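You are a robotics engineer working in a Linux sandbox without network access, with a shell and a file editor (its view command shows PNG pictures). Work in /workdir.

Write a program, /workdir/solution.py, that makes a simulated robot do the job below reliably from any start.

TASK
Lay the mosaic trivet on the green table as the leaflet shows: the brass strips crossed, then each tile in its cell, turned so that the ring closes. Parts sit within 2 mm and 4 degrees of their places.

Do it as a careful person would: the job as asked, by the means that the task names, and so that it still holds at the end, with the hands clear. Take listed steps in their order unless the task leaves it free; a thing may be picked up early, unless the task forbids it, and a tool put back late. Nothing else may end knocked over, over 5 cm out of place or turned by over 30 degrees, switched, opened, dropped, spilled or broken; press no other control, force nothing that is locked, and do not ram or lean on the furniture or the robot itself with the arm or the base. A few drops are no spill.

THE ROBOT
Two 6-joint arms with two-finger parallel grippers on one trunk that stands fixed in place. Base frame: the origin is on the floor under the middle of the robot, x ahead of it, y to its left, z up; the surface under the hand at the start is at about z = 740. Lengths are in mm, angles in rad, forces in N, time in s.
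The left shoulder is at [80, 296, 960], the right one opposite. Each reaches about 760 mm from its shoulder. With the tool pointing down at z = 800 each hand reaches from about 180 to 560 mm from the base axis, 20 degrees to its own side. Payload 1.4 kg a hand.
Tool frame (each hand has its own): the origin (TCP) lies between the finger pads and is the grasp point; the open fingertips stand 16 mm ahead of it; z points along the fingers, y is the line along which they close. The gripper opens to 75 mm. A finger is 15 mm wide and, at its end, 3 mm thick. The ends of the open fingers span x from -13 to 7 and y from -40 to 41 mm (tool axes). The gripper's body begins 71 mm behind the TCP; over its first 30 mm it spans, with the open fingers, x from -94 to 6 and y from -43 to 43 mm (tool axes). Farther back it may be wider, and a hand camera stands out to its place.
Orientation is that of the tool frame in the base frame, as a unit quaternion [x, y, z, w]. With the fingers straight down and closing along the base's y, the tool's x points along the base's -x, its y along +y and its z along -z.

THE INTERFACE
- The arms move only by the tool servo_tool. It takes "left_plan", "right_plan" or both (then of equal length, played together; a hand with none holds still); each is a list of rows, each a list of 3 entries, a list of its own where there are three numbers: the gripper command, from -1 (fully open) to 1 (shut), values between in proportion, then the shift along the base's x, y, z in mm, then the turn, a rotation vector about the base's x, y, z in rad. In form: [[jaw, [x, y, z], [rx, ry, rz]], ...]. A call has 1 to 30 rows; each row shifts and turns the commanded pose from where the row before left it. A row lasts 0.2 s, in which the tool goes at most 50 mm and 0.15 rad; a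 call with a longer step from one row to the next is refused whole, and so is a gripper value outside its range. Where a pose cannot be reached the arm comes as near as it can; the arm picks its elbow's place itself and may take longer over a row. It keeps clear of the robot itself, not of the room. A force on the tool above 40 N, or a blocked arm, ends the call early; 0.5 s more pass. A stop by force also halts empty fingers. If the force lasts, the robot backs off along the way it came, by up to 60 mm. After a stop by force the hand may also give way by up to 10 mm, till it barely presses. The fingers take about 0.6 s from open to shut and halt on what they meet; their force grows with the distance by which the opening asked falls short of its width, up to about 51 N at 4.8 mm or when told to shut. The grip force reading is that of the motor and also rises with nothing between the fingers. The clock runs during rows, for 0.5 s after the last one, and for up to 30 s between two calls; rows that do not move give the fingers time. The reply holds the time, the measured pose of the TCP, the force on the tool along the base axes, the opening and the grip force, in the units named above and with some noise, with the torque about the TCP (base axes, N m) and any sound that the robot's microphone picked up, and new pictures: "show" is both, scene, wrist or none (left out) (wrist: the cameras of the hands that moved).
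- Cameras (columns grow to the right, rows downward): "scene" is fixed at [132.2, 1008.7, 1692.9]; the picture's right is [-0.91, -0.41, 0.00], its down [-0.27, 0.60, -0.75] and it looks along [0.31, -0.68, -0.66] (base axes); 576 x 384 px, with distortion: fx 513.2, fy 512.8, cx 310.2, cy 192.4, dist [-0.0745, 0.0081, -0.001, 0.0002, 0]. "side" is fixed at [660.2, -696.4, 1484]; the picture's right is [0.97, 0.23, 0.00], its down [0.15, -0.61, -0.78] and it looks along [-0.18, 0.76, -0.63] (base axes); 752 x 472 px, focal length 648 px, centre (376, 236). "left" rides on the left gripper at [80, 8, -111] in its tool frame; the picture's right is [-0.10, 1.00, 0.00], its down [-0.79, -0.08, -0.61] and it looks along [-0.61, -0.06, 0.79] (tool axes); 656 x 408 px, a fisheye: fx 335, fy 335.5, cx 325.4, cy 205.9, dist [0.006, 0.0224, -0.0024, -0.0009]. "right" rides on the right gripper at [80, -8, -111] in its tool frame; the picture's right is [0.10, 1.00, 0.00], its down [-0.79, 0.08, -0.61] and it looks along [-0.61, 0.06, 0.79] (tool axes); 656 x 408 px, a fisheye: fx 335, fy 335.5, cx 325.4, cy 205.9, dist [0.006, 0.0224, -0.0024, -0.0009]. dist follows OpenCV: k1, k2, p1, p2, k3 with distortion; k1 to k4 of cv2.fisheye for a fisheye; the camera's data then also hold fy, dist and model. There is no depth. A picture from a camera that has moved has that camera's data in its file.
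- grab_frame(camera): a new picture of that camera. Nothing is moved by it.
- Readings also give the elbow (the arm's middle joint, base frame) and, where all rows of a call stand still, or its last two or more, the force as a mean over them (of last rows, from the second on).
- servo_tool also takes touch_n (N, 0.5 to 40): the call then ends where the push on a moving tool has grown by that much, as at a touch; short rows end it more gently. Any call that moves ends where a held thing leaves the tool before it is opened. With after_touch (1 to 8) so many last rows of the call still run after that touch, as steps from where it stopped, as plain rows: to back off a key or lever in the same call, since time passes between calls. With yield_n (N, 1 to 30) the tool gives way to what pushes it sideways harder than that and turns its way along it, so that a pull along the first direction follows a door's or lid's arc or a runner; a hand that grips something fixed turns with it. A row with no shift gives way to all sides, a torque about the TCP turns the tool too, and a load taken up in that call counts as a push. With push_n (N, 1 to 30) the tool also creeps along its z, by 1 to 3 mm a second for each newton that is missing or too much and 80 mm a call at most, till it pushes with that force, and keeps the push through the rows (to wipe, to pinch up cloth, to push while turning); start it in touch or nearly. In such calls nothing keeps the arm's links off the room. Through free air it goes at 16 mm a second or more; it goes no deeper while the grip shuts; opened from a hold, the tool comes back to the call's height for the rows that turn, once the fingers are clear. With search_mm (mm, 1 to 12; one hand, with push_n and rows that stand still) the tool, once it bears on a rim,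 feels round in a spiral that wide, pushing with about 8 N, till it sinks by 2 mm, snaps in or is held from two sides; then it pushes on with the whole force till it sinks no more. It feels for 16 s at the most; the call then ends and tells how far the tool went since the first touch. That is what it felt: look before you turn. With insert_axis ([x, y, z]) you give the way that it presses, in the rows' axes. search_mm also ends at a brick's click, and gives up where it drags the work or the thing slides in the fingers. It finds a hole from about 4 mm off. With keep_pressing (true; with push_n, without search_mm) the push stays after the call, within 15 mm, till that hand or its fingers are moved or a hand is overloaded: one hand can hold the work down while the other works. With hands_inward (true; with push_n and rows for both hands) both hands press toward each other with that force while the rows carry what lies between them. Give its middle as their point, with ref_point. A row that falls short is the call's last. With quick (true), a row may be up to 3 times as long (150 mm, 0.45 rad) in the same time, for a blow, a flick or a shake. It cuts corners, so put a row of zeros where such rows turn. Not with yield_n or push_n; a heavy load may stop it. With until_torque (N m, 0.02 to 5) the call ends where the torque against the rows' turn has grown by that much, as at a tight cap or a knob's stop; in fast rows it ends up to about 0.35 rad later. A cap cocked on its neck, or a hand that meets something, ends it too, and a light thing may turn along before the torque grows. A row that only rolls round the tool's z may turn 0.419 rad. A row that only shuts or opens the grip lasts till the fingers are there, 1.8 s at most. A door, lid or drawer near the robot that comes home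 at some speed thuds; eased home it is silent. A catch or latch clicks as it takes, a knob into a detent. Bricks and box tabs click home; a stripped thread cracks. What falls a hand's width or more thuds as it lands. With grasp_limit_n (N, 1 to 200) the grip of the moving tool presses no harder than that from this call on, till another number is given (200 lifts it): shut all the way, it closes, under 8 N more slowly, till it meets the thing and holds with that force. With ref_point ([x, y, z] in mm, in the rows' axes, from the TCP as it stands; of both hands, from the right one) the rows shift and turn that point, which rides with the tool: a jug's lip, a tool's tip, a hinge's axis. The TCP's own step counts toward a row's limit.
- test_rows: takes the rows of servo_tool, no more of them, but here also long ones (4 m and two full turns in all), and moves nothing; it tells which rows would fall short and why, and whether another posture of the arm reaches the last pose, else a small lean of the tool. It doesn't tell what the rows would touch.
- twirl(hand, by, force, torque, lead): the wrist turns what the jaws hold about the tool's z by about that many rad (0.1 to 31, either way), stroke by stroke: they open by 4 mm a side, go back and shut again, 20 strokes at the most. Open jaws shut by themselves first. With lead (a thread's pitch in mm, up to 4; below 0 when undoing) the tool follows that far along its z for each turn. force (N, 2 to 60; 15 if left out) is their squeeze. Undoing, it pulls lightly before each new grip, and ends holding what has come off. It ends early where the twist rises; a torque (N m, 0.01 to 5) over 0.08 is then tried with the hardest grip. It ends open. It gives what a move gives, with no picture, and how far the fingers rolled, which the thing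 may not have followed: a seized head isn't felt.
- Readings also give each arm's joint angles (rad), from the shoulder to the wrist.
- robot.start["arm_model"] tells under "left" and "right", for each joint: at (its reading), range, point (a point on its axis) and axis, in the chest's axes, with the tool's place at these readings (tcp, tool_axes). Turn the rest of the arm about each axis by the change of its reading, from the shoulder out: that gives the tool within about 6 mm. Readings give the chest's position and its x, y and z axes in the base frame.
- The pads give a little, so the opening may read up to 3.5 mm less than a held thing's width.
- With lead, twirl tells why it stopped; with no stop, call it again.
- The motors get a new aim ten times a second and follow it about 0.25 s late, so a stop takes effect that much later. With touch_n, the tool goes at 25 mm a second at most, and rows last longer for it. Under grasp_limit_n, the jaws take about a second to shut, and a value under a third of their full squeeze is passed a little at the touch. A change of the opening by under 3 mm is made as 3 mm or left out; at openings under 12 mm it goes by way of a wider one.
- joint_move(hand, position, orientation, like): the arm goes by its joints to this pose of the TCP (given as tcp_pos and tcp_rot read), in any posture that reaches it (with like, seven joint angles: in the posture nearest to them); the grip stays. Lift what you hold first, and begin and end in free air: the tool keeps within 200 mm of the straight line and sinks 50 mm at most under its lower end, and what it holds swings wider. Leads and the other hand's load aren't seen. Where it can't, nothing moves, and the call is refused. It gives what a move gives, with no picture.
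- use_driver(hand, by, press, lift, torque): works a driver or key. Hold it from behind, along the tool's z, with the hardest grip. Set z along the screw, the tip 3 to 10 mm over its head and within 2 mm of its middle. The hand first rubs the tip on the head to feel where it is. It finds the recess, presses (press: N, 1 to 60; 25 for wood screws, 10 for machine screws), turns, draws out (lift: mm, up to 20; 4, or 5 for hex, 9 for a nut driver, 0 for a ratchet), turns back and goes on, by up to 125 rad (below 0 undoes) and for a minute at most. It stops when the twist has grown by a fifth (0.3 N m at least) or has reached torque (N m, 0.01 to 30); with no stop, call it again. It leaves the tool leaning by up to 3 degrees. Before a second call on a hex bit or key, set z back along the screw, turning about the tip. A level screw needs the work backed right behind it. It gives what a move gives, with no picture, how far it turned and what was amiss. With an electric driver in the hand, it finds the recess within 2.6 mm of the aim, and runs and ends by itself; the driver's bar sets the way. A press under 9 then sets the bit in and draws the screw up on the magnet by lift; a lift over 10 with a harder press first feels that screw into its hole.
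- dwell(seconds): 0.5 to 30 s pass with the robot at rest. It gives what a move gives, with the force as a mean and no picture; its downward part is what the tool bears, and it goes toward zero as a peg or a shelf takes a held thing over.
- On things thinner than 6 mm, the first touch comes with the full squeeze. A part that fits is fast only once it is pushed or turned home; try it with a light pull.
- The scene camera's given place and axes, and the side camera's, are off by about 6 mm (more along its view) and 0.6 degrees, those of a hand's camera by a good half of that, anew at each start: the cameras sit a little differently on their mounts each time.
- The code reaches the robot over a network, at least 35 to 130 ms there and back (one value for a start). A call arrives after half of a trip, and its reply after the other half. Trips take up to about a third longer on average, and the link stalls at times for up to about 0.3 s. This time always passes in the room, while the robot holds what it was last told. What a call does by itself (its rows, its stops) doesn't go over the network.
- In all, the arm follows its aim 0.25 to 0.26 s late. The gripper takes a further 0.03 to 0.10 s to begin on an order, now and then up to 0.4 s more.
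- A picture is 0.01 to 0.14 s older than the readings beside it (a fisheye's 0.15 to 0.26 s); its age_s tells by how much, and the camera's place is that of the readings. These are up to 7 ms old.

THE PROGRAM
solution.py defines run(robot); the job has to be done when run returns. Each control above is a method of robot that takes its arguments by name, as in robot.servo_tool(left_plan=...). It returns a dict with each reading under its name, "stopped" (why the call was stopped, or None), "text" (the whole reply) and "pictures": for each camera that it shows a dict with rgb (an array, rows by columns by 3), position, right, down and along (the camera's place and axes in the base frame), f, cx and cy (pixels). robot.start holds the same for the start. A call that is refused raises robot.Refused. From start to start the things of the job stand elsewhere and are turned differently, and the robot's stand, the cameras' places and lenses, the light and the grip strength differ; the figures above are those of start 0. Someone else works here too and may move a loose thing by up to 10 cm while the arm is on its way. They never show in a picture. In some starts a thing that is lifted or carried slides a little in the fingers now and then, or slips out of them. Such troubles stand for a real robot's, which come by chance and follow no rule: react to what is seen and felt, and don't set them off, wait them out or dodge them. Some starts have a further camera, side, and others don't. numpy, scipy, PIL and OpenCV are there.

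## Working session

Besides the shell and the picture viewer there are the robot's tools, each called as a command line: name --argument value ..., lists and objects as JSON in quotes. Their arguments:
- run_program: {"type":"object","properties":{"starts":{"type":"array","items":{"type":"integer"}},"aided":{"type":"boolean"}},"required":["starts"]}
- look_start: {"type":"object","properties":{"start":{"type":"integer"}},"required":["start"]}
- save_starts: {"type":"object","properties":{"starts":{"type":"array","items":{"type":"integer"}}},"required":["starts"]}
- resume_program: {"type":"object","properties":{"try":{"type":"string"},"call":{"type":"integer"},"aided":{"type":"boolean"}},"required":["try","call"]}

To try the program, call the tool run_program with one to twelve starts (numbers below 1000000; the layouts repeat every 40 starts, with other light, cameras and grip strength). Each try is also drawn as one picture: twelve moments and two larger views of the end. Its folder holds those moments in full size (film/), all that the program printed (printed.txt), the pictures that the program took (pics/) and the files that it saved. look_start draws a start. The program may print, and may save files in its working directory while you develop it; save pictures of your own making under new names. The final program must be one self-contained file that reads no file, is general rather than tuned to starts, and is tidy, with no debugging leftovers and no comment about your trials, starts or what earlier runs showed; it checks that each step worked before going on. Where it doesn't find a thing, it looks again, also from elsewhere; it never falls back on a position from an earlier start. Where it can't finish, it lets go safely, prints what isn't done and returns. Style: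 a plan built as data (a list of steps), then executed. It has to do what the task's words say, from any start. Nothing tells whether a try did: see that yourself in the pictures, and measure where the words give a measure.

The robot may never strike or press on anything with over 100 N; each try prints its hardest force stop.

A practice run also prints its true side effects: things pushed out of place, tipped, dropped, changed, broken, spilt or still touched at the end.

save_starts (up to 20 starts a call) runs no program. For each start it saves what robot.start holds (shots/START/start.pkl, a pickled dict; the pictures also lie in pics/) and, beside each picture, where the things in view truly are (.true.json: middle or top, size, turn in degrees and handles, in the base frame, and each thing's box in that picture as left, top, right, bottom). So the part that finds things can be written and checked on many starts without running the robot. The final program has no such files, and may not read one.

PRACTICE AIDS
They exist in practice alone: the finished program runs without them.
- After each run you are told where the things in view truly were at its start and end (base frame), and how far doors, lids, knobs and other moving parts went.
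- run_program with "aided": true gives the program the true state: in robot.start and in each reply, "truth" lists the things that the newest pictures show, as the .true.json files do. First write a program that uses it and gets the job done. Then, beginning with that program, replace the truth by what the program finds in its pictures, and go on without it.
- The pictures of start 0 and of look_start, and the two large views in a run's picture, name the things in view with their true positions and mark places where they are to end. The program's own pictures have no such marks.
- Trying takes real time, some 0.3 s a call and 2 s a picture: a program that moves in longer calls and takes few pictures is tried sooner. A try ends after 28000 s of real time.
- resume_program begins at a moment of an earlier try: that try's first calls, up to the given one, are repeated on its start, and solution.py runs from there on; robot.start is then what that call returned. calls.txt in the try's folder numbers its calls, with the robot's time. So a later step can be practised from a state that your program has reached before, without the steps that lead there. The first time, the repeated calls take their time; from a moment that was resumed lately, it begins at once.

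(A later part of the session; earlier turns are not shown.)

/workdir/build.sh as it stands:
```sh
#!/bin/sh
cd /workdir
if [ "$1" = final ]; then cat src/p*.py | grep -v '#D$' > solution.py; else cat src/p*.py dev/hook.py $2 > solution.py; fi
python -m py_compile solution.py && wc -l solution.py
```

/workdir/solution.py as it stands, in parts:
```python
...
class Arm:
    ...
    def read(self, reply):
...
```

```bash
cd /workdir; cat src/p7_job.py
```

```text
# ---------------------------------------------------------------------------- doing the job

# Where the left hand looks from: x, y, height over the table, yaw and lean. The right mirrors it.
SURVEY = ((255, 235, 160, -5, -24), (300, 200, 160, -5, 7), (490, 320, 170, -60, 0),
          (560, 330, 170, 60, 20), (530, 240, 160, 57, 12), (540, 240, 170, 25, 12),
          (540, 90, 160, -20, 22), (420, 70, 170, -10, 2), (270, 90, 170, -20, -12))
HANDOVER = (420.0, 0.0, 130.0)
SURVEY_SHIFTS = ((0, 0, 0), (-25, -35, 22), (15, 40, -22))

# A part goes in tilted, so that one corner or end leads. A leg of its way takes some rows and
# ends with the lead so far short of its place, so deep under the rim and so far aside, and with
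# the part so tilted and so turned about the lead (degrees). Aims beyond a contact press on it.
Leg = namedtuple("Leg", "rows short depth aside tilt swing")
Way = namedtuple("Way", "hover catch home aim proud release")
STRIP_WAY = Way(Leg(0, 2.5, -5, 0, 3.5, 0),
                (Leg(3, 2.5, 3, 0, 3.5, 0), Leg(2, 2.5, 5, 3, 3.5, 0), Leg(4, 2.5, 6, -3, 3.5, 0),
                 Leg(2, 2.5, 7, 0, 3.5, 0)),
                (Leg(3, -4, 9, 0, 3.5, 0), Leg(2, -6, 10, 2.5, 3.5, 0), Leg(4, -6, 11, -2.5, 3.5, 0),
                 Leg(3, -6, 12, 0, 1, 0), Leg(3, -6, 13, 0, 0, 2), Leg(6, -6, 14, 0, 0, -2),
                 Leg(3, -3, 16, 0, 0, 0)),
                (1.6, 1.3, 4, 0.8), 2.5, 14.0)
TILE_WAY = Way(Leg(0, 2.5, -5, 0, 4.5, 0),
               (Leg(5, 2.5, 7, 0, 4.5, 0),),
               (Leg(4, -5, 8, 0, 4.5, 0), Leg(2, -5, 9, 0, 3.5, 2), Leg(4, -5, 10, 0, 2, -2),
                Leg(3, -3, 13, 0, 0, 0)),
               (2.0, 2.0, 4.5, 1.0), 7.0, 53.0)


def strip_doubt(along, across, height, pitch, yaw):
    return np.diag(np.r_[along, across, height, np.radians([0.1, pitch, yaw])] ** 2)


class Job:
    def __init__(self, robot):
        self.world = World(robot.start)
        self.planner = Planner(self.world)
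        self.motion = Motion(robot, self.world, self.planner)
        self.arms = list(self.world.arms.values())
        self.surveys = 0
        self.sure = False

    # ---- looking

    def survey(self):
        """Look over the whole table, each time from other places, for the frame and every loose part."""
        world, taken = self.world, []
        ahead, aside, swing = SURVEY_SHIFTS[self.surveys % len(SURVEY_SHIFTS)]
        self.surveys += 1
        for arm in self.arms:
            self.motion.set_jaws(arm, OPEN)
        for stations in zip(SURVEY, SURVEY[::-1]):
            self.motion.travel_together({
                arm: hand_pose((x + ahead, (y + aside) * arm.side, world.table + z), (yaw + swing) * arm.side, lean)
                for arm, (x, y, z, yaw, lean) in zip(self.arms, stations)})
            pictures = self.motion.pictures(self.arms)
            taken += [(arm, arm.joints, pictures[arm.hand]) for arm in self.arms]
        if world.frame.pose is None:
            for arm in self.arms:
                arm.find_mount([picture for owner, _, picture in taken if owner is arm])
        shots = [(arm, joints, arm.view(picture, joints)) for arm, joints, picture in taken]
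        if not world.find_frame(shots):
            raise Trouble("the frame wasn't found")
        world.find_parts([view for _, _, view in shots])
        dbg_world(world)  #D

    def looks_at(self, part, count):
        """Pictures of a part from some unlike viewpoints, taken as they are asked for."""
        for arm, tool in islice(self.planner.views_of(part), count):
            self.motion.set_jaws(arm, OPEN)
            self.motion.travel(arm, tool)
            yield arm, self.motion.look(arm)

    def sight_frame(self, arm, view):
        """Find the frame in a close picture, which tells where the hand truly is."""
        boxes = [(part.pose, part.half) for part in self.world.loose_parts()]
        if arm.held:
            boxes.append((arm.tool @ arm.grip, arm.held.half))
        found = any(self.world.sight_frame(arm, arm.joints, view, boxes, doubt)
                    for doubt in (spread(0.3, 0.01, 0.1, 0.01), spread(8, 0.01, 4, 0.01)))
        if found:
            arm.correction = view.eye @ inverse(arm.tool_at(arm.joints) @ arm.mount)
        return found

    def sight_part(self, view, part, doubt):
        """Find a part near where it is thought to lie. Tells whether it was there."""
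        boxes, doubt = self.world.boxes(part), in_axes(doubt, inverse(uppermost(part.pose))[:3, :3])
        seen = fit(view, part, part.pose, doubt, boxes)
        show(view, part, seen, boxes, part.name)  #D
        dbg("    part sup %.2f vis %.2f" % (seen.support, seen.visible), dbg_step(part.pose, seen.pose, levelled(part.pose) @ uppermost(part.pose)))  #D
        surprise = step_between(part.pose, seen.pose)
        if seen.support > 0.5 and seen.visible > 0.25 and surprise @ np.linalg.solve(doubt, surprise) < 30:
            part.pose = seen.pose
            return True
        return False

    def sight_held(self, arm):
        """See where the fingers are over the frame. Tells whether it also showed how the part sits in them."""
        arm.correction = np.eye(4)
        view, part = self.motion.look(arm), arm.held
        self.check_grip(arm)
        doubts = ((spread(2, 2, 1), spread(5, 7, 2)) if isinstance(part, Tile)
                  else (strip_doubt(3, 0.7, 0.5, 0.3, 0.7), strip_doubt(8, 1, 2, 2, 1)))
        seen = fit(view, part, arm.tool @ arm.grip, doubts[0])
        if seen.support < 0.75:
            seen = max(seen, fit(view, part, arm.tool @ arm.grip, doubts[1]), key=lambda other: other.support)
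        show(view, part, seen, (), "held")  #D
        dbg("    held sup %.2f vis %.2f" % (seen.support, seen.visible), dbg_step(arm.tool @ arm.grip, seen.pose))  #D
        if seen.support > 0.58:
            arm.grip = inverse(arm.tool) @ seen.pose
        if not self.sight_frame(arm, view):
            raise Trouble("the frame isn't where it was")
        return seen.support > 0.58

    def inspect_strip(self, strip):
        """Look at a strip from its side, to see how it lies and, if they show, where its notches are."""
        there = False
        for _, view in self.looks_at(strip, 3):
            boxes = self.world.boxes(strip)
            seen, other = (self.world.fit_strip(view, strip.pose, flat, boxes) for flat in (strip.flat, not strip.flat))
            dbg("    side", "%.2f %.2f" % (seen.support, other.support))  #D
            seen = other if other.support > seen.support + 0.15 else seen
            show(view, strip, seen, boxes, "side")  #D
            evidence = notch_evidence(view, seen.pose)
            dbg("    side sup %.2f vis %.2f notch %.2f" % (seen.support, seen.visible, evidence), seen.pose[:3, 3], np.degrees(seen.pose[2, :2]))  #D
            shown = seen.support > 0.65 and seen.visible > 0.5
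            there |= shown
            if shown and abs(evidence) > 0.6:
                level = abs(seen.pose[2, 0]) < LEVEL or self.planner.room(strip, seen.pose, boxes) > 8
                strip.pose = levelled(seen.pose) if level else seen.pose
                strip.pose = strip.pose @ spin(0 if evidence > 0 else np.pi, AHEAD)
                strip.inspected = True
                return self.world.redraw_clutter()
        if not there:
            raise Trouble("a strip isn't where it was")

    def inspect_tile(self, tile):
        """Find a tile that lies only roughly where it is thought to."""
        if not any(self.world.find_again(tile, view) for _, view in self.looks_at(tile, 2)):
            raise Trouble(f"the {tile.name} isn't where it was")

    def shows_seated(self, view, part, seat):
        where, tile = self.world.frame.pose @ seat, isinstance(part, Tile)
        boxes = [box for box in self.world.boxes(part) if not np.allclose(box[0], where)]
        seen = fit(view, part, where, spread(0.6, 3, 0.8, 3) if tile else strip_doubt(0.6, 0.6, 3, 2, 0.3), boxes)
        if tile:
            # A faint outline lets a free fit tilt, so a level fit that is as good counts first.
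            level = fit(view, part, where, spread(0.5, 0.4, 0.6, 0.4), boxes)
            seen = level if level.support > max(0.66, seen.support - 0.05) else seen
        show(view, part, seen, boxes, "seat")  #D
        off = apply(inverse(where) @ seen.pose, part_points(part)) - part_points(part)
        dbg("    SEAT sup %.2f vis %.2f" % (seen.support, seen.visible), dbg_step(where, seen.pose, self.world.frame.pose), np.abs(off).max(0))  #D
        return seen.support > 0.5 and seen.visible > 0.3 and np.abs(off).max() < 2.3

    def confirm(self, part, seat):
        """Whether the part is in its seat, as seen from up to three sides."""
        part.pose, verdicts = self.world.frame.pose @ seat, []
        for arm, view in self.looks_at(part, 3):
            if self.sight_frame(arm, view):
                verdicts.append(self.shows_seated(view, part, seat))
                # From one side, a strip that lies flat on the rim may pass for a seated one.
                if verdicts[-1] and (isinstance(part, Tile) or np.mean(verdicts) > 0.5):
                    return True
        return False

    # ---- picking up and setting down

    def align(self, arm, target, point, within):
        """Settle till a point that rides with the tool is near enough along, across, in height and in yaw."""
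        across = target[:3, 1] * (1, 1, 0)
        for attempt in range(7):
            if attempt:
                self.motion.settle(arm, target)
            miss = (arm.tool @ point - target @ point)[:3] @ np.c_[np.cross(across, UP), across, UP]
            miss = np.r_[miss, np.degrees(world_step(target, arm.tool)[5])]
            dbg("    align", miss.round(1))  #D
            if np.abs(miss / within).max() < 1 + 0.15 * attempt:
                return
        raise Trouble("the hand doesn't get to its place")

    def check_grip(self, arm, slack=0.0):
        excess = arm.width - extent(arm.held, arm.grip[1].round())
        if not -3.6 - slack < excess < 1.8 + slack or arm.width < 0.6:
            part, arm.held = arm.held, None
            raise Trouble(f"the {part.name} isn't between the fingers")

    def approach(self, part, grasp, width):
        """Bring the hand over a part and see from there where it truly lies."""
        arm, tool, tile = grasp.arm, part.pose @ grasp.twist @ grasp.hold, isinstance(part, Tile)
        self.motion.set_jaws(arm, width)
        self.motion.travel(arm, pose(UP * HOVER + unit(tool[:3, 0] * (1, 1, 0)) * (0 if tile else 30)) @ tool)
        doubt = spread(8, 2, 6, 4) if tile else strip_doubt(3, 5, 1.5, 0.3, 3)
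        if not (self.sight_part(self.motion.look(arm), part, doubt)
                or self.sight_part(self.motion.look(arm), part, 3 * doubt)):
            raise Trouble(f"the {part.name} isn't where it was")
        self.motion.play({arm: [arm.joints_for(pose(UP * 22) @ part.pose @ grasp.twist @ grasp.hold) + arm.sag]}, 15.0)

    def pick(self, part, grasp):
        motion, arm, astray = self.motion, grasp.arm, self.world.astray(part)

        def tool(lift=0.0):
            return pose(UP * lift) @ part.pose @ grasp.twist @ grasp.hold

        self.approach(part, grasp, grasp.width)
        if isinstance(part, Tile):
            motion.settle(arm, tool(1))
            if lean_of(tool()) < 43:
                self.sight_part(motion.look(arm), part, spread(2, 1, 2))
            self.align(arm, tool(), TIPS, (4, 3, 9 if astray else 1.7, 2.5))
        elif grasp.exact and not (part.flat or astray) and abs(part.pose[2, 0]) < LEVEL:
            motion.settle(arm, tool(7))
            part.pose = pose(UP * motion.touch(arm, tool(-3))) @ part.pose
            self.sight_part(motion.look(arm), part, strip_doubt(4, 2, 0.4, 0.2, 1))
            self.align(arm, tool(), TIPS, (3, 1.5, 2, 1.2))
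        else:
            motion.settle(arm, tool(9))
            self.sight_part(motion.look(arm), part, strip_doubt(3, 2, 1, 0.7, 1))
            self.align(arm, tool(9), TIPS, (5, 2, 5, 2))
            motion.touch(arm, tool(5 if astray else 2 if part.flat else 1))
        motion.set_jaws(arm, 0)
        dbg("    width", arm.width)  #D
        grip = inverse(grasp.hold)
        slip = step_between(grip, inverse(arm.tool) @ part.pose @ grasp.twist)
        closing = np.tile(np.abs(grasp.hold[:3, 1]) > 0.5, 2)
        arm.held, arm.grip = part, stepped(grip, slip * (closing ^ [True, True, True, False, False, False]))
        self.check_grip(arm, 0 if grasp.exact and not astray else 14)
        motion.shift(arm, UP * 34)

    def let_go(self, arm, width):
        self.motion.relax(arm)
        arm.held.pose, arm.held = arm.tool @ arm.grip, None
        self.motion.set_jaws(arm, width)
        self.motion.shift(arm, UP * 30)

    def set_down(self, arm, goal):
        part = arm.held
        self.motion.travel(arm, pose(UP * 20) @ goal @ inverse(arm.grip))
        self.motion.glide(arm, [(8, pose(UP * -7) @ goal @ inverse(arm.grip))], 5)
        self.let_go(arm, min(arm.width + 15, OPEN))
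        part.pose = levelled(part.pose)
        part.pose[2, 3] = goal[2, 3]
        if isinstance(part, Strip):
            part.inspected = False

    def take(self, part, goals, pinches=None):
        """Pick the part up for one of the goals and give the move, or else only bring it to a better place."""
        move, final = self.planner.route(part, goals, pinches)
        dbg("  move", part.name, move.grasp.arm.hand, "cost %.1f" % move.cost, final, "lean %.0f" % np.degrees(np.arcsin(-(part.pose @ move.grasp.hold)[2, 0])), "back %.0f" % np.linalg.norm(apply(move.grasp.hold, (0, 0, 16))[:2]), "twist %.0f" % np.degrees(np.linalg.norm(turn_vector(move.grasp.twist[:3, :3]))), "from", part.pose[:2, 3].round(), "to", move.goal[:2, 3].round())  #D
        self.pick(part, move.grasp)
        if final:
            return move
        self.set_down(move.grasp.arm, move.goal)
        if isinstance(part, Tile) and not move.grasp.exact:
            self.inspect_tile(part)
        return None

    def shift_to(self, part, spots):
        """Move the part to one of the spots on the table, or else to one from which it can be taken there."""
        move = self.take(part, dict.fromkeys(self.arms, spots))
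        if move:
            self.set_down(move.grasp.arm, move.goal)

    def move_aside(self, part):
        self.shift_to(part, self.planner.free_spots(part)[:24])

    # ---- drawing far tiles in

    def swing(self, arm, slopes, angle):
        """Rest the end of the held strip on the table, and turn it in a loose grip to the angle."""
        motion, tools = self.motion, self.planner.swing_way(arm, slopes, angle)
        motion.travel(arm, pose(UP * 20) @ tools[0])
        motion.squeeze(arm, LOOSE)
        arm.grip = swung(arm.grip, angle)
        try:
            motion.glide(arm, [(4, pose(UP * -4) @ tool) for tool in tools], 3)
        finally:
            motion.squeeze(arm, FIRM)
        self.check_grip(arm)
< truncated lines 280-359 >
...rouble("a tile wasn't found")

    def put_away(self, arm):
        """Set down what the arm holds on bare table."""
        if isinstance(arm.held, Strip) and arm.grip[2, 0] > 0.9:
            self.swing(arm, (60, 0), 30)
            self.let_go(arm, 20)
        else:
            self.set_down(arm, self.planner.resting_place(arm))

    # ---- turning strips over

    def stand_up(self, strip, seat):
        """Stand a flat strip on edge, the way up that the seat needs, by passing it from hand to hand."""
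        place = pose((*HANDOVER[:2], self.world.table + HANDOVER[2]))
        goals = {arm: [place @ spin(arm.side * np.pi / 4, AHEAD) @ spin(about) @ inverse(uppermost(seat))
                       for about in (0, np.pi)] for arm in self.arms}
        move = self.take(strip, goals)
        if move is None:
            return
        motion, giver = self.motion, move.grasp.arm
        taker = next(arm for arm in self.arms if arm is not giver)
        motion.travel(giver, move.goal @ inverse(giver.grip))
        motion.settle(giver, move.goal @ inverse(giver.grip))
        strip.pose = giver.tool @ giver.grip
        side = uppermost(seat) @ spin(0 if strip.pose[0, 0] > 0 else np.pi)

        def tool(depth):
            return strip.pose @ side @ grasp_pose(STRIP_HALF[2] - depth, 50, 10)

        def finds_strip(depth):
            motion.set_jaws(taker, 30)
            motion.settle(taker, tool(depth))
            motion.set_jaws(taker, 0)
            dbg("    probe", depth, taker.width, giver.width, dbg_step(tool(depth), taker.tool))  #D
            return taker.width > 0.6

        motion.set_jaws(taker, 30)
        motion.travel(taker, tool(-50), alone=False)
        motion.look(taker)  #D
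        first = next((depth for depth in range(-6, 20, 4) if finds_strip(depth)), None)
        if first is None or not finds_strip(first + 4):
            motion.shift(taker, -60 * taker.tool[:3, 2])
            raise Trouble("the other hand doesn't find the strip")
        giver.held, taker.held = None, strip
        taker.grip = inverse(side @ grasp_pose(-2, 50, 10))
        motion.set_jaws(giver, 30)
        motion.shift(giver, -60 * giver.tool[:3, 2])
        self.check_grip(taker)
        self.put_away(taker)

    def lay_flat(self, strip):
        """Tip over a strip that stands the wrong way up."""
        tipped = pose((0, 0, 3)) @ spin(np.pi / 4, AHEAD)
        self.shift_to(strip, [spot @ uppermost(spot) @ tipped @ inverse(uppermost(spot))
                              for spot in self.planner.free_spots(strip)[:24]])

    # ---- putting in

    def leading_corner(self, arm, seat):
        """The direction, in the frame's axes, of the end or corner that goes in first: one that the camera sees."""
        lead = np.round(unit((seat @ inverse(arm.grip))[:3, 0] * (1, 1, 0)))
        if isinstance(arm.held, Strip):
            return lead
        sideways = np.cross(UP, lead)
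        beside = [np.linalg.norm((other.seat - seat)[:3, 3] - PITCH * sideways) < 9 for other in self.world.frame.parts]
        return lead - sideways if any(beside) else lead + sideways

    def insert(self, arm, seat):
        """Lower the part's lead into its seat, push it against the sides there, and then all of it down."""
        frame, motion, part = self.world.frame, self.motion, arm.held
        way = TILE_WAY if isinstance(part, Tile) else STRIP_WAY
        lead = self.leading_corner(arm, seat)
        corner = seat[:3, 3] + lead * part.half[0] - UP * part.half[2]
        leading = inverse(seat) @ np.r_[corner, 1]

        def tool(leg):
            place = corner - lead * leg.short + np.cross(UP, lead) * leg.aside + UP * (WALL_HEIGHT - leg.depth)
            axes = turn(UP * np.radians(leg.swing)) @ turn(np.cross(UP, lead) * np.radians(leg.tilt))
            return frame.pose @ pose(place, axes) @ pose(-corner) @ seat @ inverse(arm.grip)

        def follow(legs, tail):
            motion.glide(arm, [(leg.rows, tool(leg)) for leg in legs], tail)
            where = inverse(frame.pose) @ arm.tool @ arm.grip
            dbg("    went lead", ((where @ leading)[:3] - corner).round(1), dbg_step(seat, where, np.eye(4)), lead[:2], arm.width)  #D
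            return where

        motion.travel(arm, tool(way.hover._replace(depth=-20)))
        for tries in range(4):
            if not self.sight_held(arm) and tries > 1:
                break
            motion.settle(arm, tool(way.hover))
            self.sight_frame(arm, motion.look(arm))
            self.align(arm, tool(way.hover), arm.grip @ leading, way.aim)
            if (follow(way.catch, 3) @ leading)[2] < WALL_HEIGHT - 1.8:
                if (follow(way.home, 4) - seat)[2, 3] < way.proud * (1 + 0.08 * tries):
                    return self.let_go(arm, way.release)
            self.motion.look(arm)  #D
            motion.shift(arm, UP * 22)
        raise Trouble(f"the {part.name} doesn't go in")

    def raised_side(self, tile, seat):
        """The direction of the side on which a tile leans on the rim of its cell, if it does."""
        where, boxes = self.world.frame.pose @ seat, self.world.boxes(tile)
        sides = [(where @ spin(quarter * np.pi / 2))[:3, 0] for quarter in range(4)]
        leaning = [pose(where[:3, 3] + 3 * side + 5.5 * UP, turn(0.21 * np.cross(side, UP)) @ where[:3, :3])
                   for side in sides]
        for arm, view in self.looks_at(tile, 2):
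            if self.sight_frame(arm, view):
                seen = max((fit(view, tile, guess, spread(2, 2.5, 2, 1.5), boxes) for guess in leaning),
                           key=lambda other: other.support)
                show(view, tile, seen, boxes, "raised")  #D
                dbg("    raised sup %.2f vis %.2f" % (seen.support, seen.visible), dbg_step(where, seen.pose, self.world.frame.pose))  #D
                if seen.support > 0.55 and seen.pose[2, 2] < np.cos(0.1):
                    return min(sides, key=lambda side: side @ seen.pose[:3, 2])
        return None

    def ease_in(self, tile, seat):
        """Push a tile that leans on the rim of its cell off it, and press it down. Tells whether it lay so."""
        side = self.raised_side(tile, seat)
        found = side is not None and self.planner.straddling(tile, self.world.frame.pose @ seat, side)
        if not found:
            return False
        motion, (arm, middle) = self.motion, found

        def tool(aside, lift):
            return pose(side * aside + UP * lift) @ middle

        motion.set_jaws(arm, OPEN)
        motion.travel(arm, tool(0, 35))
        motion.settle(arm, tool(0, 18))
        self.sight_frame(arm, motion.look(arm))
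        self.align(arm, tool(0, 0), TIPS, (5, 2.5, 2, 3))
        motion.glide(arm, [(8, tool(-18, 0)), (3, tool(-8, 0)), (4, tool(0, 16))], 3)
        motion.look(arm)  #D
        motion.set_jaws(arm, 34)
        motion.glide(arm, [(8, tool(0, -9))], 4)
        motion.shift(arm, UP * 30)
        return True

    def secure(self, part, seat):
        """Whether a part at its seat is in it, if need be after some help."""
        helps = 2 if isinstance(part, Tile) else 0
        while not self.confirm(part, seat):
            if not (helps and self.ease_in(part, seat)):
                return False
            helps -= 1
        return True

    def lay(self, part, seats):
        """Move a part toward one of its seats. Tells whether it is in."""
        frame = self.world.frame
        move = self.take(part, dict.fromkeys(self.arms, [frame.pose @ seat for seat in seats]))
        if move is None:
            return False
        arm, seat = move.grasp.arm, min(seats, key=lambda seat: np.abs(frame.pose @ seat - move.goal).sum())
        self.insert(arm, seat)
        view = self.motion.look(arm) if isinstance(part, Tile) else None
        if not (view and self.sight_frame(arm, view) and self.shows_seated(view, part, seat)
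                or self.secure(part, seat)):
            raise Trouble(f"the {part.name} isn't in its seat")
        frame.take_in(part, seat)
        return True

    def already_in(self, part, seats):
        """Whether a part that was taken for loose is in one of its seats after all."""
        frame, seen = self.world.frame, part.pose
        for seat in seats:
            off = inverse(frame.pose @ seat) @ seen
            if np.linalg.norm(off[:2, 3]) < 12 and abs(heading(off)) < 0.15 and self.secure(part, seat):
                frame.take_in(part, seat)
                return True
        part.pose = seen
        return False

    def clear_frame(self, spared=None):
        """Take whatever lies astray on the frame off to bare table."""
        for part in self.world.loose_parts():
            if part is not spared and self.world.astray(part):
                self.move_aside(part)

    def choose_strip(self, seat):
        """The nearest strip that stands the right way up, else one that may, else a flat one, else any."""
        middle = (self.world.frame.pose @ seat)[:3, 3]
        loose = sorted((part for part in self.world.loose_parts() if isinstance(part, Strip)),
                       key=lambda strip: np.linalg.norm(strip.pose[:3, 3] - middle))
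        for strip in loose:
            if not strip.inspected:
                self.inspect_strip(strip)
            if strip.inspected and strip.pose[2, 2] * seat[2, 2] > 0.7:
                return strip
        if len(loose) + len(self.world.frame.parts) < 4 and not any(strip.flat for strip in loose):
            raise Trouble("a strip wasn't found")
        return max(loose, key=lambda strip: (not strip.inspected, strip.flat))

    def lay_strip(self, seat):
        seats = [seat, seat @ spin(np.pi)]
        if any(self.already_in(strip, seats) for strip in self.world.strips if strip not in self.world.frame.parts):
            return
        self.clear_frame()
        for _ in range(MOVES):
            strip = self.choose_strip(seat)
            if not strip.inspected:
                self.move_aside(strip)
            elif strip.flat:
                self.stand_up(strip, seat)
            elif strip.pose[2, 2] * seat[2, 2] < 0:
                self.lay_flat(strip)
            elif self.lay(strip, seats):
                return
        raise Trouble("no strip gets to the seat")

    def lay_tile(self, colour):
        tile = self.world.tiles[colour]
        if tile in self.world.frame.parts:
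            return
        if tile.pose is None:
            raise Trouble(f"the {tile.name} wasn't found")
        seats = [tile.home @ spin(quarter * np.pi / 2) for quarter in range(4 if tile.pattern == "centre" else 1)]
        if self.already_in(tile, seats):
            return
        self.clear_frame(tile)
        if not any(self.lay(tile, seats) for _ in range(MOVES)):
            raise Trouble(f"the {tile.name} doesn't get to its seat")

    def check_tiles(self, _):
        """Look at the whole trivet once more, and lay any tile that isn't in its seat."""
        frame, tiles = self.world.frame, self.world.tiles
        unseen = [tile for tile in tiles.values() if tile in frame.parts]
        for tile in unseen:
            tile.pose = frame.pose @ tile.seat
        for arm, view in self.looks_at(unseen[0], 2) if unseen else ():
            if self.sight_frame(arm, view):
                unseen = [tile for tile in unseen if not self.shows_seated(view, tile, tile.seat)]
            if not unseen:
                break
        for tile in unseen:
            if not self.confirm(tile, tile.seat):
                frame.parts.remove(tile)
                raise Trouble(f"the {tile.name} has left its seat")
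        for colour in tiles:
            self.lay_tile(colour)

    # ---- going through the plan

    def free_hands(self):
        """Lift the hands off whatever they touch, set down what they hold on bare table, and park them."""
        for arm in self.arms:
            if arm.held and arm.width < 0.6:
                arm.held = None
            if not arm.held:
                self.motion.set_jaws(arm, min(arm.width + 14, OPEN))
            if arm.tool[2, 3] < self.world.table + 80:
                self.motion.shift(arm, UP * (50 if arm.adrift else 35))
        for arm in self.arms:
            if arm.adrift:
                self.motion.regain(arm)
        for arm in self.arms:
            if arm.held:
                self.put_away(arm)
        for arm in sorted(self.arms, key=lambda arm: arm.side * arm.tool[1, 3]):
            self.motion.park(arm)

    def attempt(self, step):
        """Do a step, starting afresh from a new look at the table after any trouble."""
        for _ in range(ATTEMPTS):
            try:
                if not self.sure:
                    self.free_hands()
                    self.survey()
                    self.sure = True
                step.action(self, step.subject)
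                return True
            except (Trouble, ValueError) as trouble:
                print(f"{step.name}: {trouble}")
                dbg("TROUBLE", trouble, "" if isinstance(trouble, Trouble) else _tb.format_exc())  #D
                self.planner.troubled += [(arm, arm.tool) for arm in self.arms]
                self.sure = False
        return False

    def leave(self):
        for _ in range(3):
            try:
                return self.free_hands()
            except (Trouble, ValueError) as trouble:
                print(f"clearing the hands: {trouble}")


# ---------------------------------------------------------------------------- the plan

# A step that is needed has to be done before any later one can be.
Step = namedtuple("Step", "name action subject needed")
NOTCHES_UP = pose((0, 0, STRIP_HALF[2])) @ spin(np.pi / 2)
NOTCHES_DOWN = pose((0, 0, STRIP_HALF[2])) @ spin(np.pi, AHEAD)
ATTEMPTS, MOVES = 8, 7

PLAN = [
    Step("all tiles within reach", Job.gather_tiles, None, False),
    Step("lower strip near the handle", Job.lay_strip, pose(AHEAD * PITCH / 2) @ NOTCHES_UP, True),
    Step("lower strip far from the handle", Job.lay_strip, pose(-AHEAD * PITCH / 2) @ NOTCHES_UP, True),
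    Step("upper strip on the left", Job.lay_strip, pose(LEFT * PITCH / 2) @ NOTCHES_DOWN, True),
    Step("upper strip on the right", Job.lay_strip, pose(-LEFT * PITCH / 2) @ NOTCHES_DOWN, True),
    *(Step(f"{colour} tile", Job.lay_tile, colour, False)
      for colour in ("black", "purple", "teal", "red", "orange", "brown", "yellow", "green", "blue")),
    Step("every tile in its seat", Job.check_tiles, None, True),
]


def run(robot):
    job, undone = Job(robot), []
    for index, step in enumerate(PLAN):
        dbg("STEP", step.name)  #D
        if not job.attempt(step) and step.needed:
            undone = PLAN[index:]
            break
    job.leave()
    if undone:
        loose = [tile.name for tile in job.world.tiles.values() if tile not in job.world.frame.parts]
        print(f"Not done: {undone[0].name}, and what follows. Not laid: {', '.join(loose)}.")
    else:
        print("The trivet is laid.")
```

```bash
cd /workdir; ./tr.sh 042_start46 380 420 'xxxx' | cut -c1-200 | head -40; sed -n 278,362p src/p7_job.py
```

```text
383 frame sup 0.87 vis 0.78 chi 0.4
383 SEAT sup 0.76 vis 0.88 [0.5 -0 2.9] [12 -0.3 0.4] [2.1 0.7 8.4]
386 frame sup 0.84 vis 0.81 chi 1.8
386 SEAT sup 0.80 vis 0.76 [1.9 1.6 3.6] [12.3 0.2 -0.2] [3.6 2 9.2]
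388 frame sup 0.92 vis 0.87 chi 0.3
388 SEAT sup 0.48 vis 0.85 [0.3 2.1 3 ] [4.1 -1.8 -0.4] [2.8 0.7 5.6]
390 frame sup 0.89 vis 0.88 chi 1.2
390 SEAT sup 0.72 vis 0.88 [0.8 -0.1 2.8] [11.1 -0.2 0.1] [1.9 0.9 7.9]
392 frame sup 0.85 vis 0.78 chi 1.2
392 raised sup 0.69 vis 0.88 [1.3 2.2 4.3] [12.6 -0.1 0.2]
394 glide [2 -1 2 3 2 -4] [-1.4 0.4 -0.5] [0 -0 -1 0 -0 0]
395 frame sup 0.88 vis 0.84 chi 0.8
395 align [-1.8 0.6 16.8 -0.5]
396 glide [-0 -2 7 -8 -3 1] [-0.3 -0.3 -0.6] [-1 0 -2 -2 -1 2]
396 align [-0.3 -0.4 -0.6 0 ]
397 glide [4 -4 11 -4 1 2] [-2.4 -0.8 -0.8] [-1 1 -4 1 -0 2]
400 glide [0 -12 2 -10 9 -3] [3.9 -0.9 6.5] [-1 1 -4 1 -0 2]
404 frame sup 0.87 vis 0.79 chi 1.4
404 SEAT sup 0.89 vis 0.71 [0.5 -0.5 0.1] [-0 0.2 0 ] [0.5 0.6 0.2]
404 STEP orange tile
404 move orange tile left cost 13.1 False lean 46 back 0 twist 0 from [713 214] to [340 60]
407 part sup 0.82 vis 1.00 [3 -1.2 1.5] [-1.6 -0.4 0 ]
409 glide [-4 -8 12 -4 -2 2] [-0.8 2 0.7] [-0 0 -1 0 -0 0]
409 align [-0.5 2.2 1.7 0.2]
410 width 48.9
413 glide [2 -13 -6 19 -0 4] [0.2 -0.7 5.6] [1 2 -4 1 1 -0]
416 move orange tile right cost 8.1 True lean 28 back 0 twist 0 from [340 59] to [586 -40]
420 part sup 0.80 vis 1.00 [8.3 -5.6 0.6] [-0.3 0.7 0.6]
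            motion.squeeze(arm, FIRM)
        self.check_grip(arm)

    def sight_from_rake(self, arm, tile):
        """Find the tile from a place that the arm reaches with ease, and see that the strip points down."""
        tools = [raking_pose(arm, tile.pose[:3, 3] + inward(arm, tile) * short + UP * 55, 62)
                 for short in range(60, 400, 20)]
        self.motion.travel(arm, next((tool for tool in tools if arm.solve(tool)[0][ELBOW] > 1.1), tools[-1]))
        view = self.motion.look(arm)
        self.check_grip(arm)
        seen = fit(view, arm.held, arm.tool @ arm.grip, strip_doubt(3, 0.5, 6, 5, 0.5))
        show(view, arm.held, seen, (), "held")  #D
        dbg("    held sup %.2f vis %.2f" % (seen.support, seen.visible), dbg_step(arm.tool @ arm.grip, seen.pose))  #D
        if seen.support < 0.4:
            raise Trouble("the strip hasn't swung round")
        if not (self.sight_part(view, tile, spread(10, 2, 10, 3)) or self.world.find_again(tile, view)):
            raise Trouble(f"the {tile.name} isn't where it was")

    def rake(self, arm, tile, way):
        """Put the end of the held strip down behind the tile and draw the tile along the way."""
        along = unit(way)
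        behind = tile.pose[:3, 3] - along * (tile.half[0] / np.abs(along @ tile.pose[:3, :2]).max() + 9)

        def tool(slope, run, lift):
            overhang = -inward(arm, tile) * 2 * tile.half[2] / np.tan(np.radians(slope))
            return raking_pose(arm, behind + overhang + along * run + UP * (lift - tile.half[2]), slope)

        slope = next((slope for slope in (60, 55, 50, 45) if self.planner.strain(arm, tool(slope, 0, 15)) < 2), 40)
        self.motion.travel(arm, tool(slope, 0, 70))
        self.motion.settle(arm, tool(slope, 0, 40))
        self.align(arm, tool(slope, 0, 40), arm.grip @ (STRIP_HALF[0], 0, 0, 1), (4, 3, 5, 3))
        run = np.linalg.norm(way) + 9
        self.motion.glide(arm, [(10, tool(slope, 0, -3)), (16, tool(slope, run, -2))], 2)
        self.motion.glide(arm, [(3, tool(slope, run - 14, 5)), (5, tool(slope, run - 14, 60))], 1)
        tile.pose = pose(way) @ tile.pose

    def take_rake(self, arm):
        """Take a standing strip by its end and swing it round till it points along the fingers."""
        for _ in range(MOVES):
            strip = min((strip for strip in self.world.strips if not strip.flat), default=None,
                        key=lambda strip: np.linalg.norm(strip.pose[:2, 3] - (330, 120 * arm.side)))
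            if strip is None:
                break
            if not strip.inspected:
                self.inspect_strip(strip)
            if not strip.flat and self.take(strip, {arm: self.planner.free_spots(strip)}, RAKE_PINCHES):
                arm.grip = arm.grip @ spin(np.pi * (arm.grip[2, 2] > 0), AHEAD)
                arm.grip = arm.grip @ spin(np.pi * (arm.grip[0, 0] > 0))
                self.swing(arm, (100, 125), 103)
                return self.motion.shift(arm, UP * 45)
        raise Trouble("there is no strip to rake with")

    def draw_in(self, arm, tile):
        """Clear the way in front of a far tile, and rake it in with a strip."""
        way = inward(arm, tile)
        for other in self.world.tiles.values():
            if other is not tile and other.pose is not None and any(
                    np.linalg.norm(other.pose[:3, 3] - tile.pose[:3, 3] - way * run) < 62 for run in (35, 70)):
                self.move_aside(other)
        self.take_rake(arm)
        for _ in range(2):
            self.sight_from_rake(arm, tile)
            way = self.planner.pull(arm, tile, FULL_REACH - 20)
            dbg("  pull", tile.name, arm.hand, tile.pose[:3, 3], way)  #D
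            if way is None:
                break
            self.rake(arm, tile, way)
        self.put_away(arm)

    def gather_tiles(self, _):
        """See that every tile is found, and that none lies too far out for the fingers."""
        tiles = self.world.tiles.values()
        for _ in range(3):
            pairs = [(min(self.arms, key=lambda arm: distance_from(arm, tile.pose[:3, 3])), tile)
                     for tile in tiles if tile.pose is not None]
            far = [(arm, tile) for arm, tile in pairs if self.planner.pull(arm, tile, FULL_REACH) is not None]
            if not far:
                break
            self.draw_in(*min(far, key=lambda pair: pair[1].pose[0, 3]))
            self.survey()
        if any(tile.pose is None for tile in tiles):
            raise Trouble("a tile wasn't found")

    def put_away(self, arm):
        """Set down what the arm holds on bare table."""
```

```bash
cd /workdir; ./build.sh final; wc -l solution.py; awk 'length>120' solution.py; grep -nE 'dbg|show\(|shot\(|open\(|#D' solution.py; python - <<'E'
import ast,re,collections
src=open('solution.py').read()
t=ast.parse(src)
names=collections.Counter(re.findall(r'[A-Za-z_][A-Za-z_0-9]*',src))
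defs=set()
for n in ast.walk(t):
    if isinstance(n,(ast.FunctionDef,ast.ClassDef)): defs.add(n.name)
    elif isinstance(n,ast.Name) and isinstance(n.ctx,ast.Store): defs.add(n.id)
    elif isinstance(n,ast.Attribute) and isinstance(n.ctx,ast.Store): defs.add(n.attr)
    elif isinstance(n,ast.alias): defs.add((n.asname or n.name).split('.')[0])
    elif isinstance(n,ast.arg): defs.add(n.arg)
print([d for d in defs if names[d]<2])
# unused locals / args per function
for f in ast.walk(t):
    if isinstance(f,ast.FunctionDef):
        st={n.id for n in ast.walk(f) if isinstance(n,ast.Name) and isinstance(n.ctx,ast.Store)}|{a.arg for a in f.args.args}
        ld={n.id for n in ast.walk(f) if isinstance(n,ast.Name) and isinstance(n.ctx,ast.Load)}
        u=st-ld-{'_','self'}
        if u: print(f.name,f.lineno,u)
# attributes stored but never loaded
st={n.attr for n in ast.walk(t) if isinstance(n,ast.Attribute) and isinstance(n.ctx,ast.Store)}
ld={n.attr for n in ast.walk(t) if isinstance(n,ast.Attribute) and isinstance(n.ctx,ast.Load)}
print('attrs',st-ld)
E
```

```text
2208 solution.py
2208 solution.py
[]
edges 309 {'eye'}
attrs set()
```

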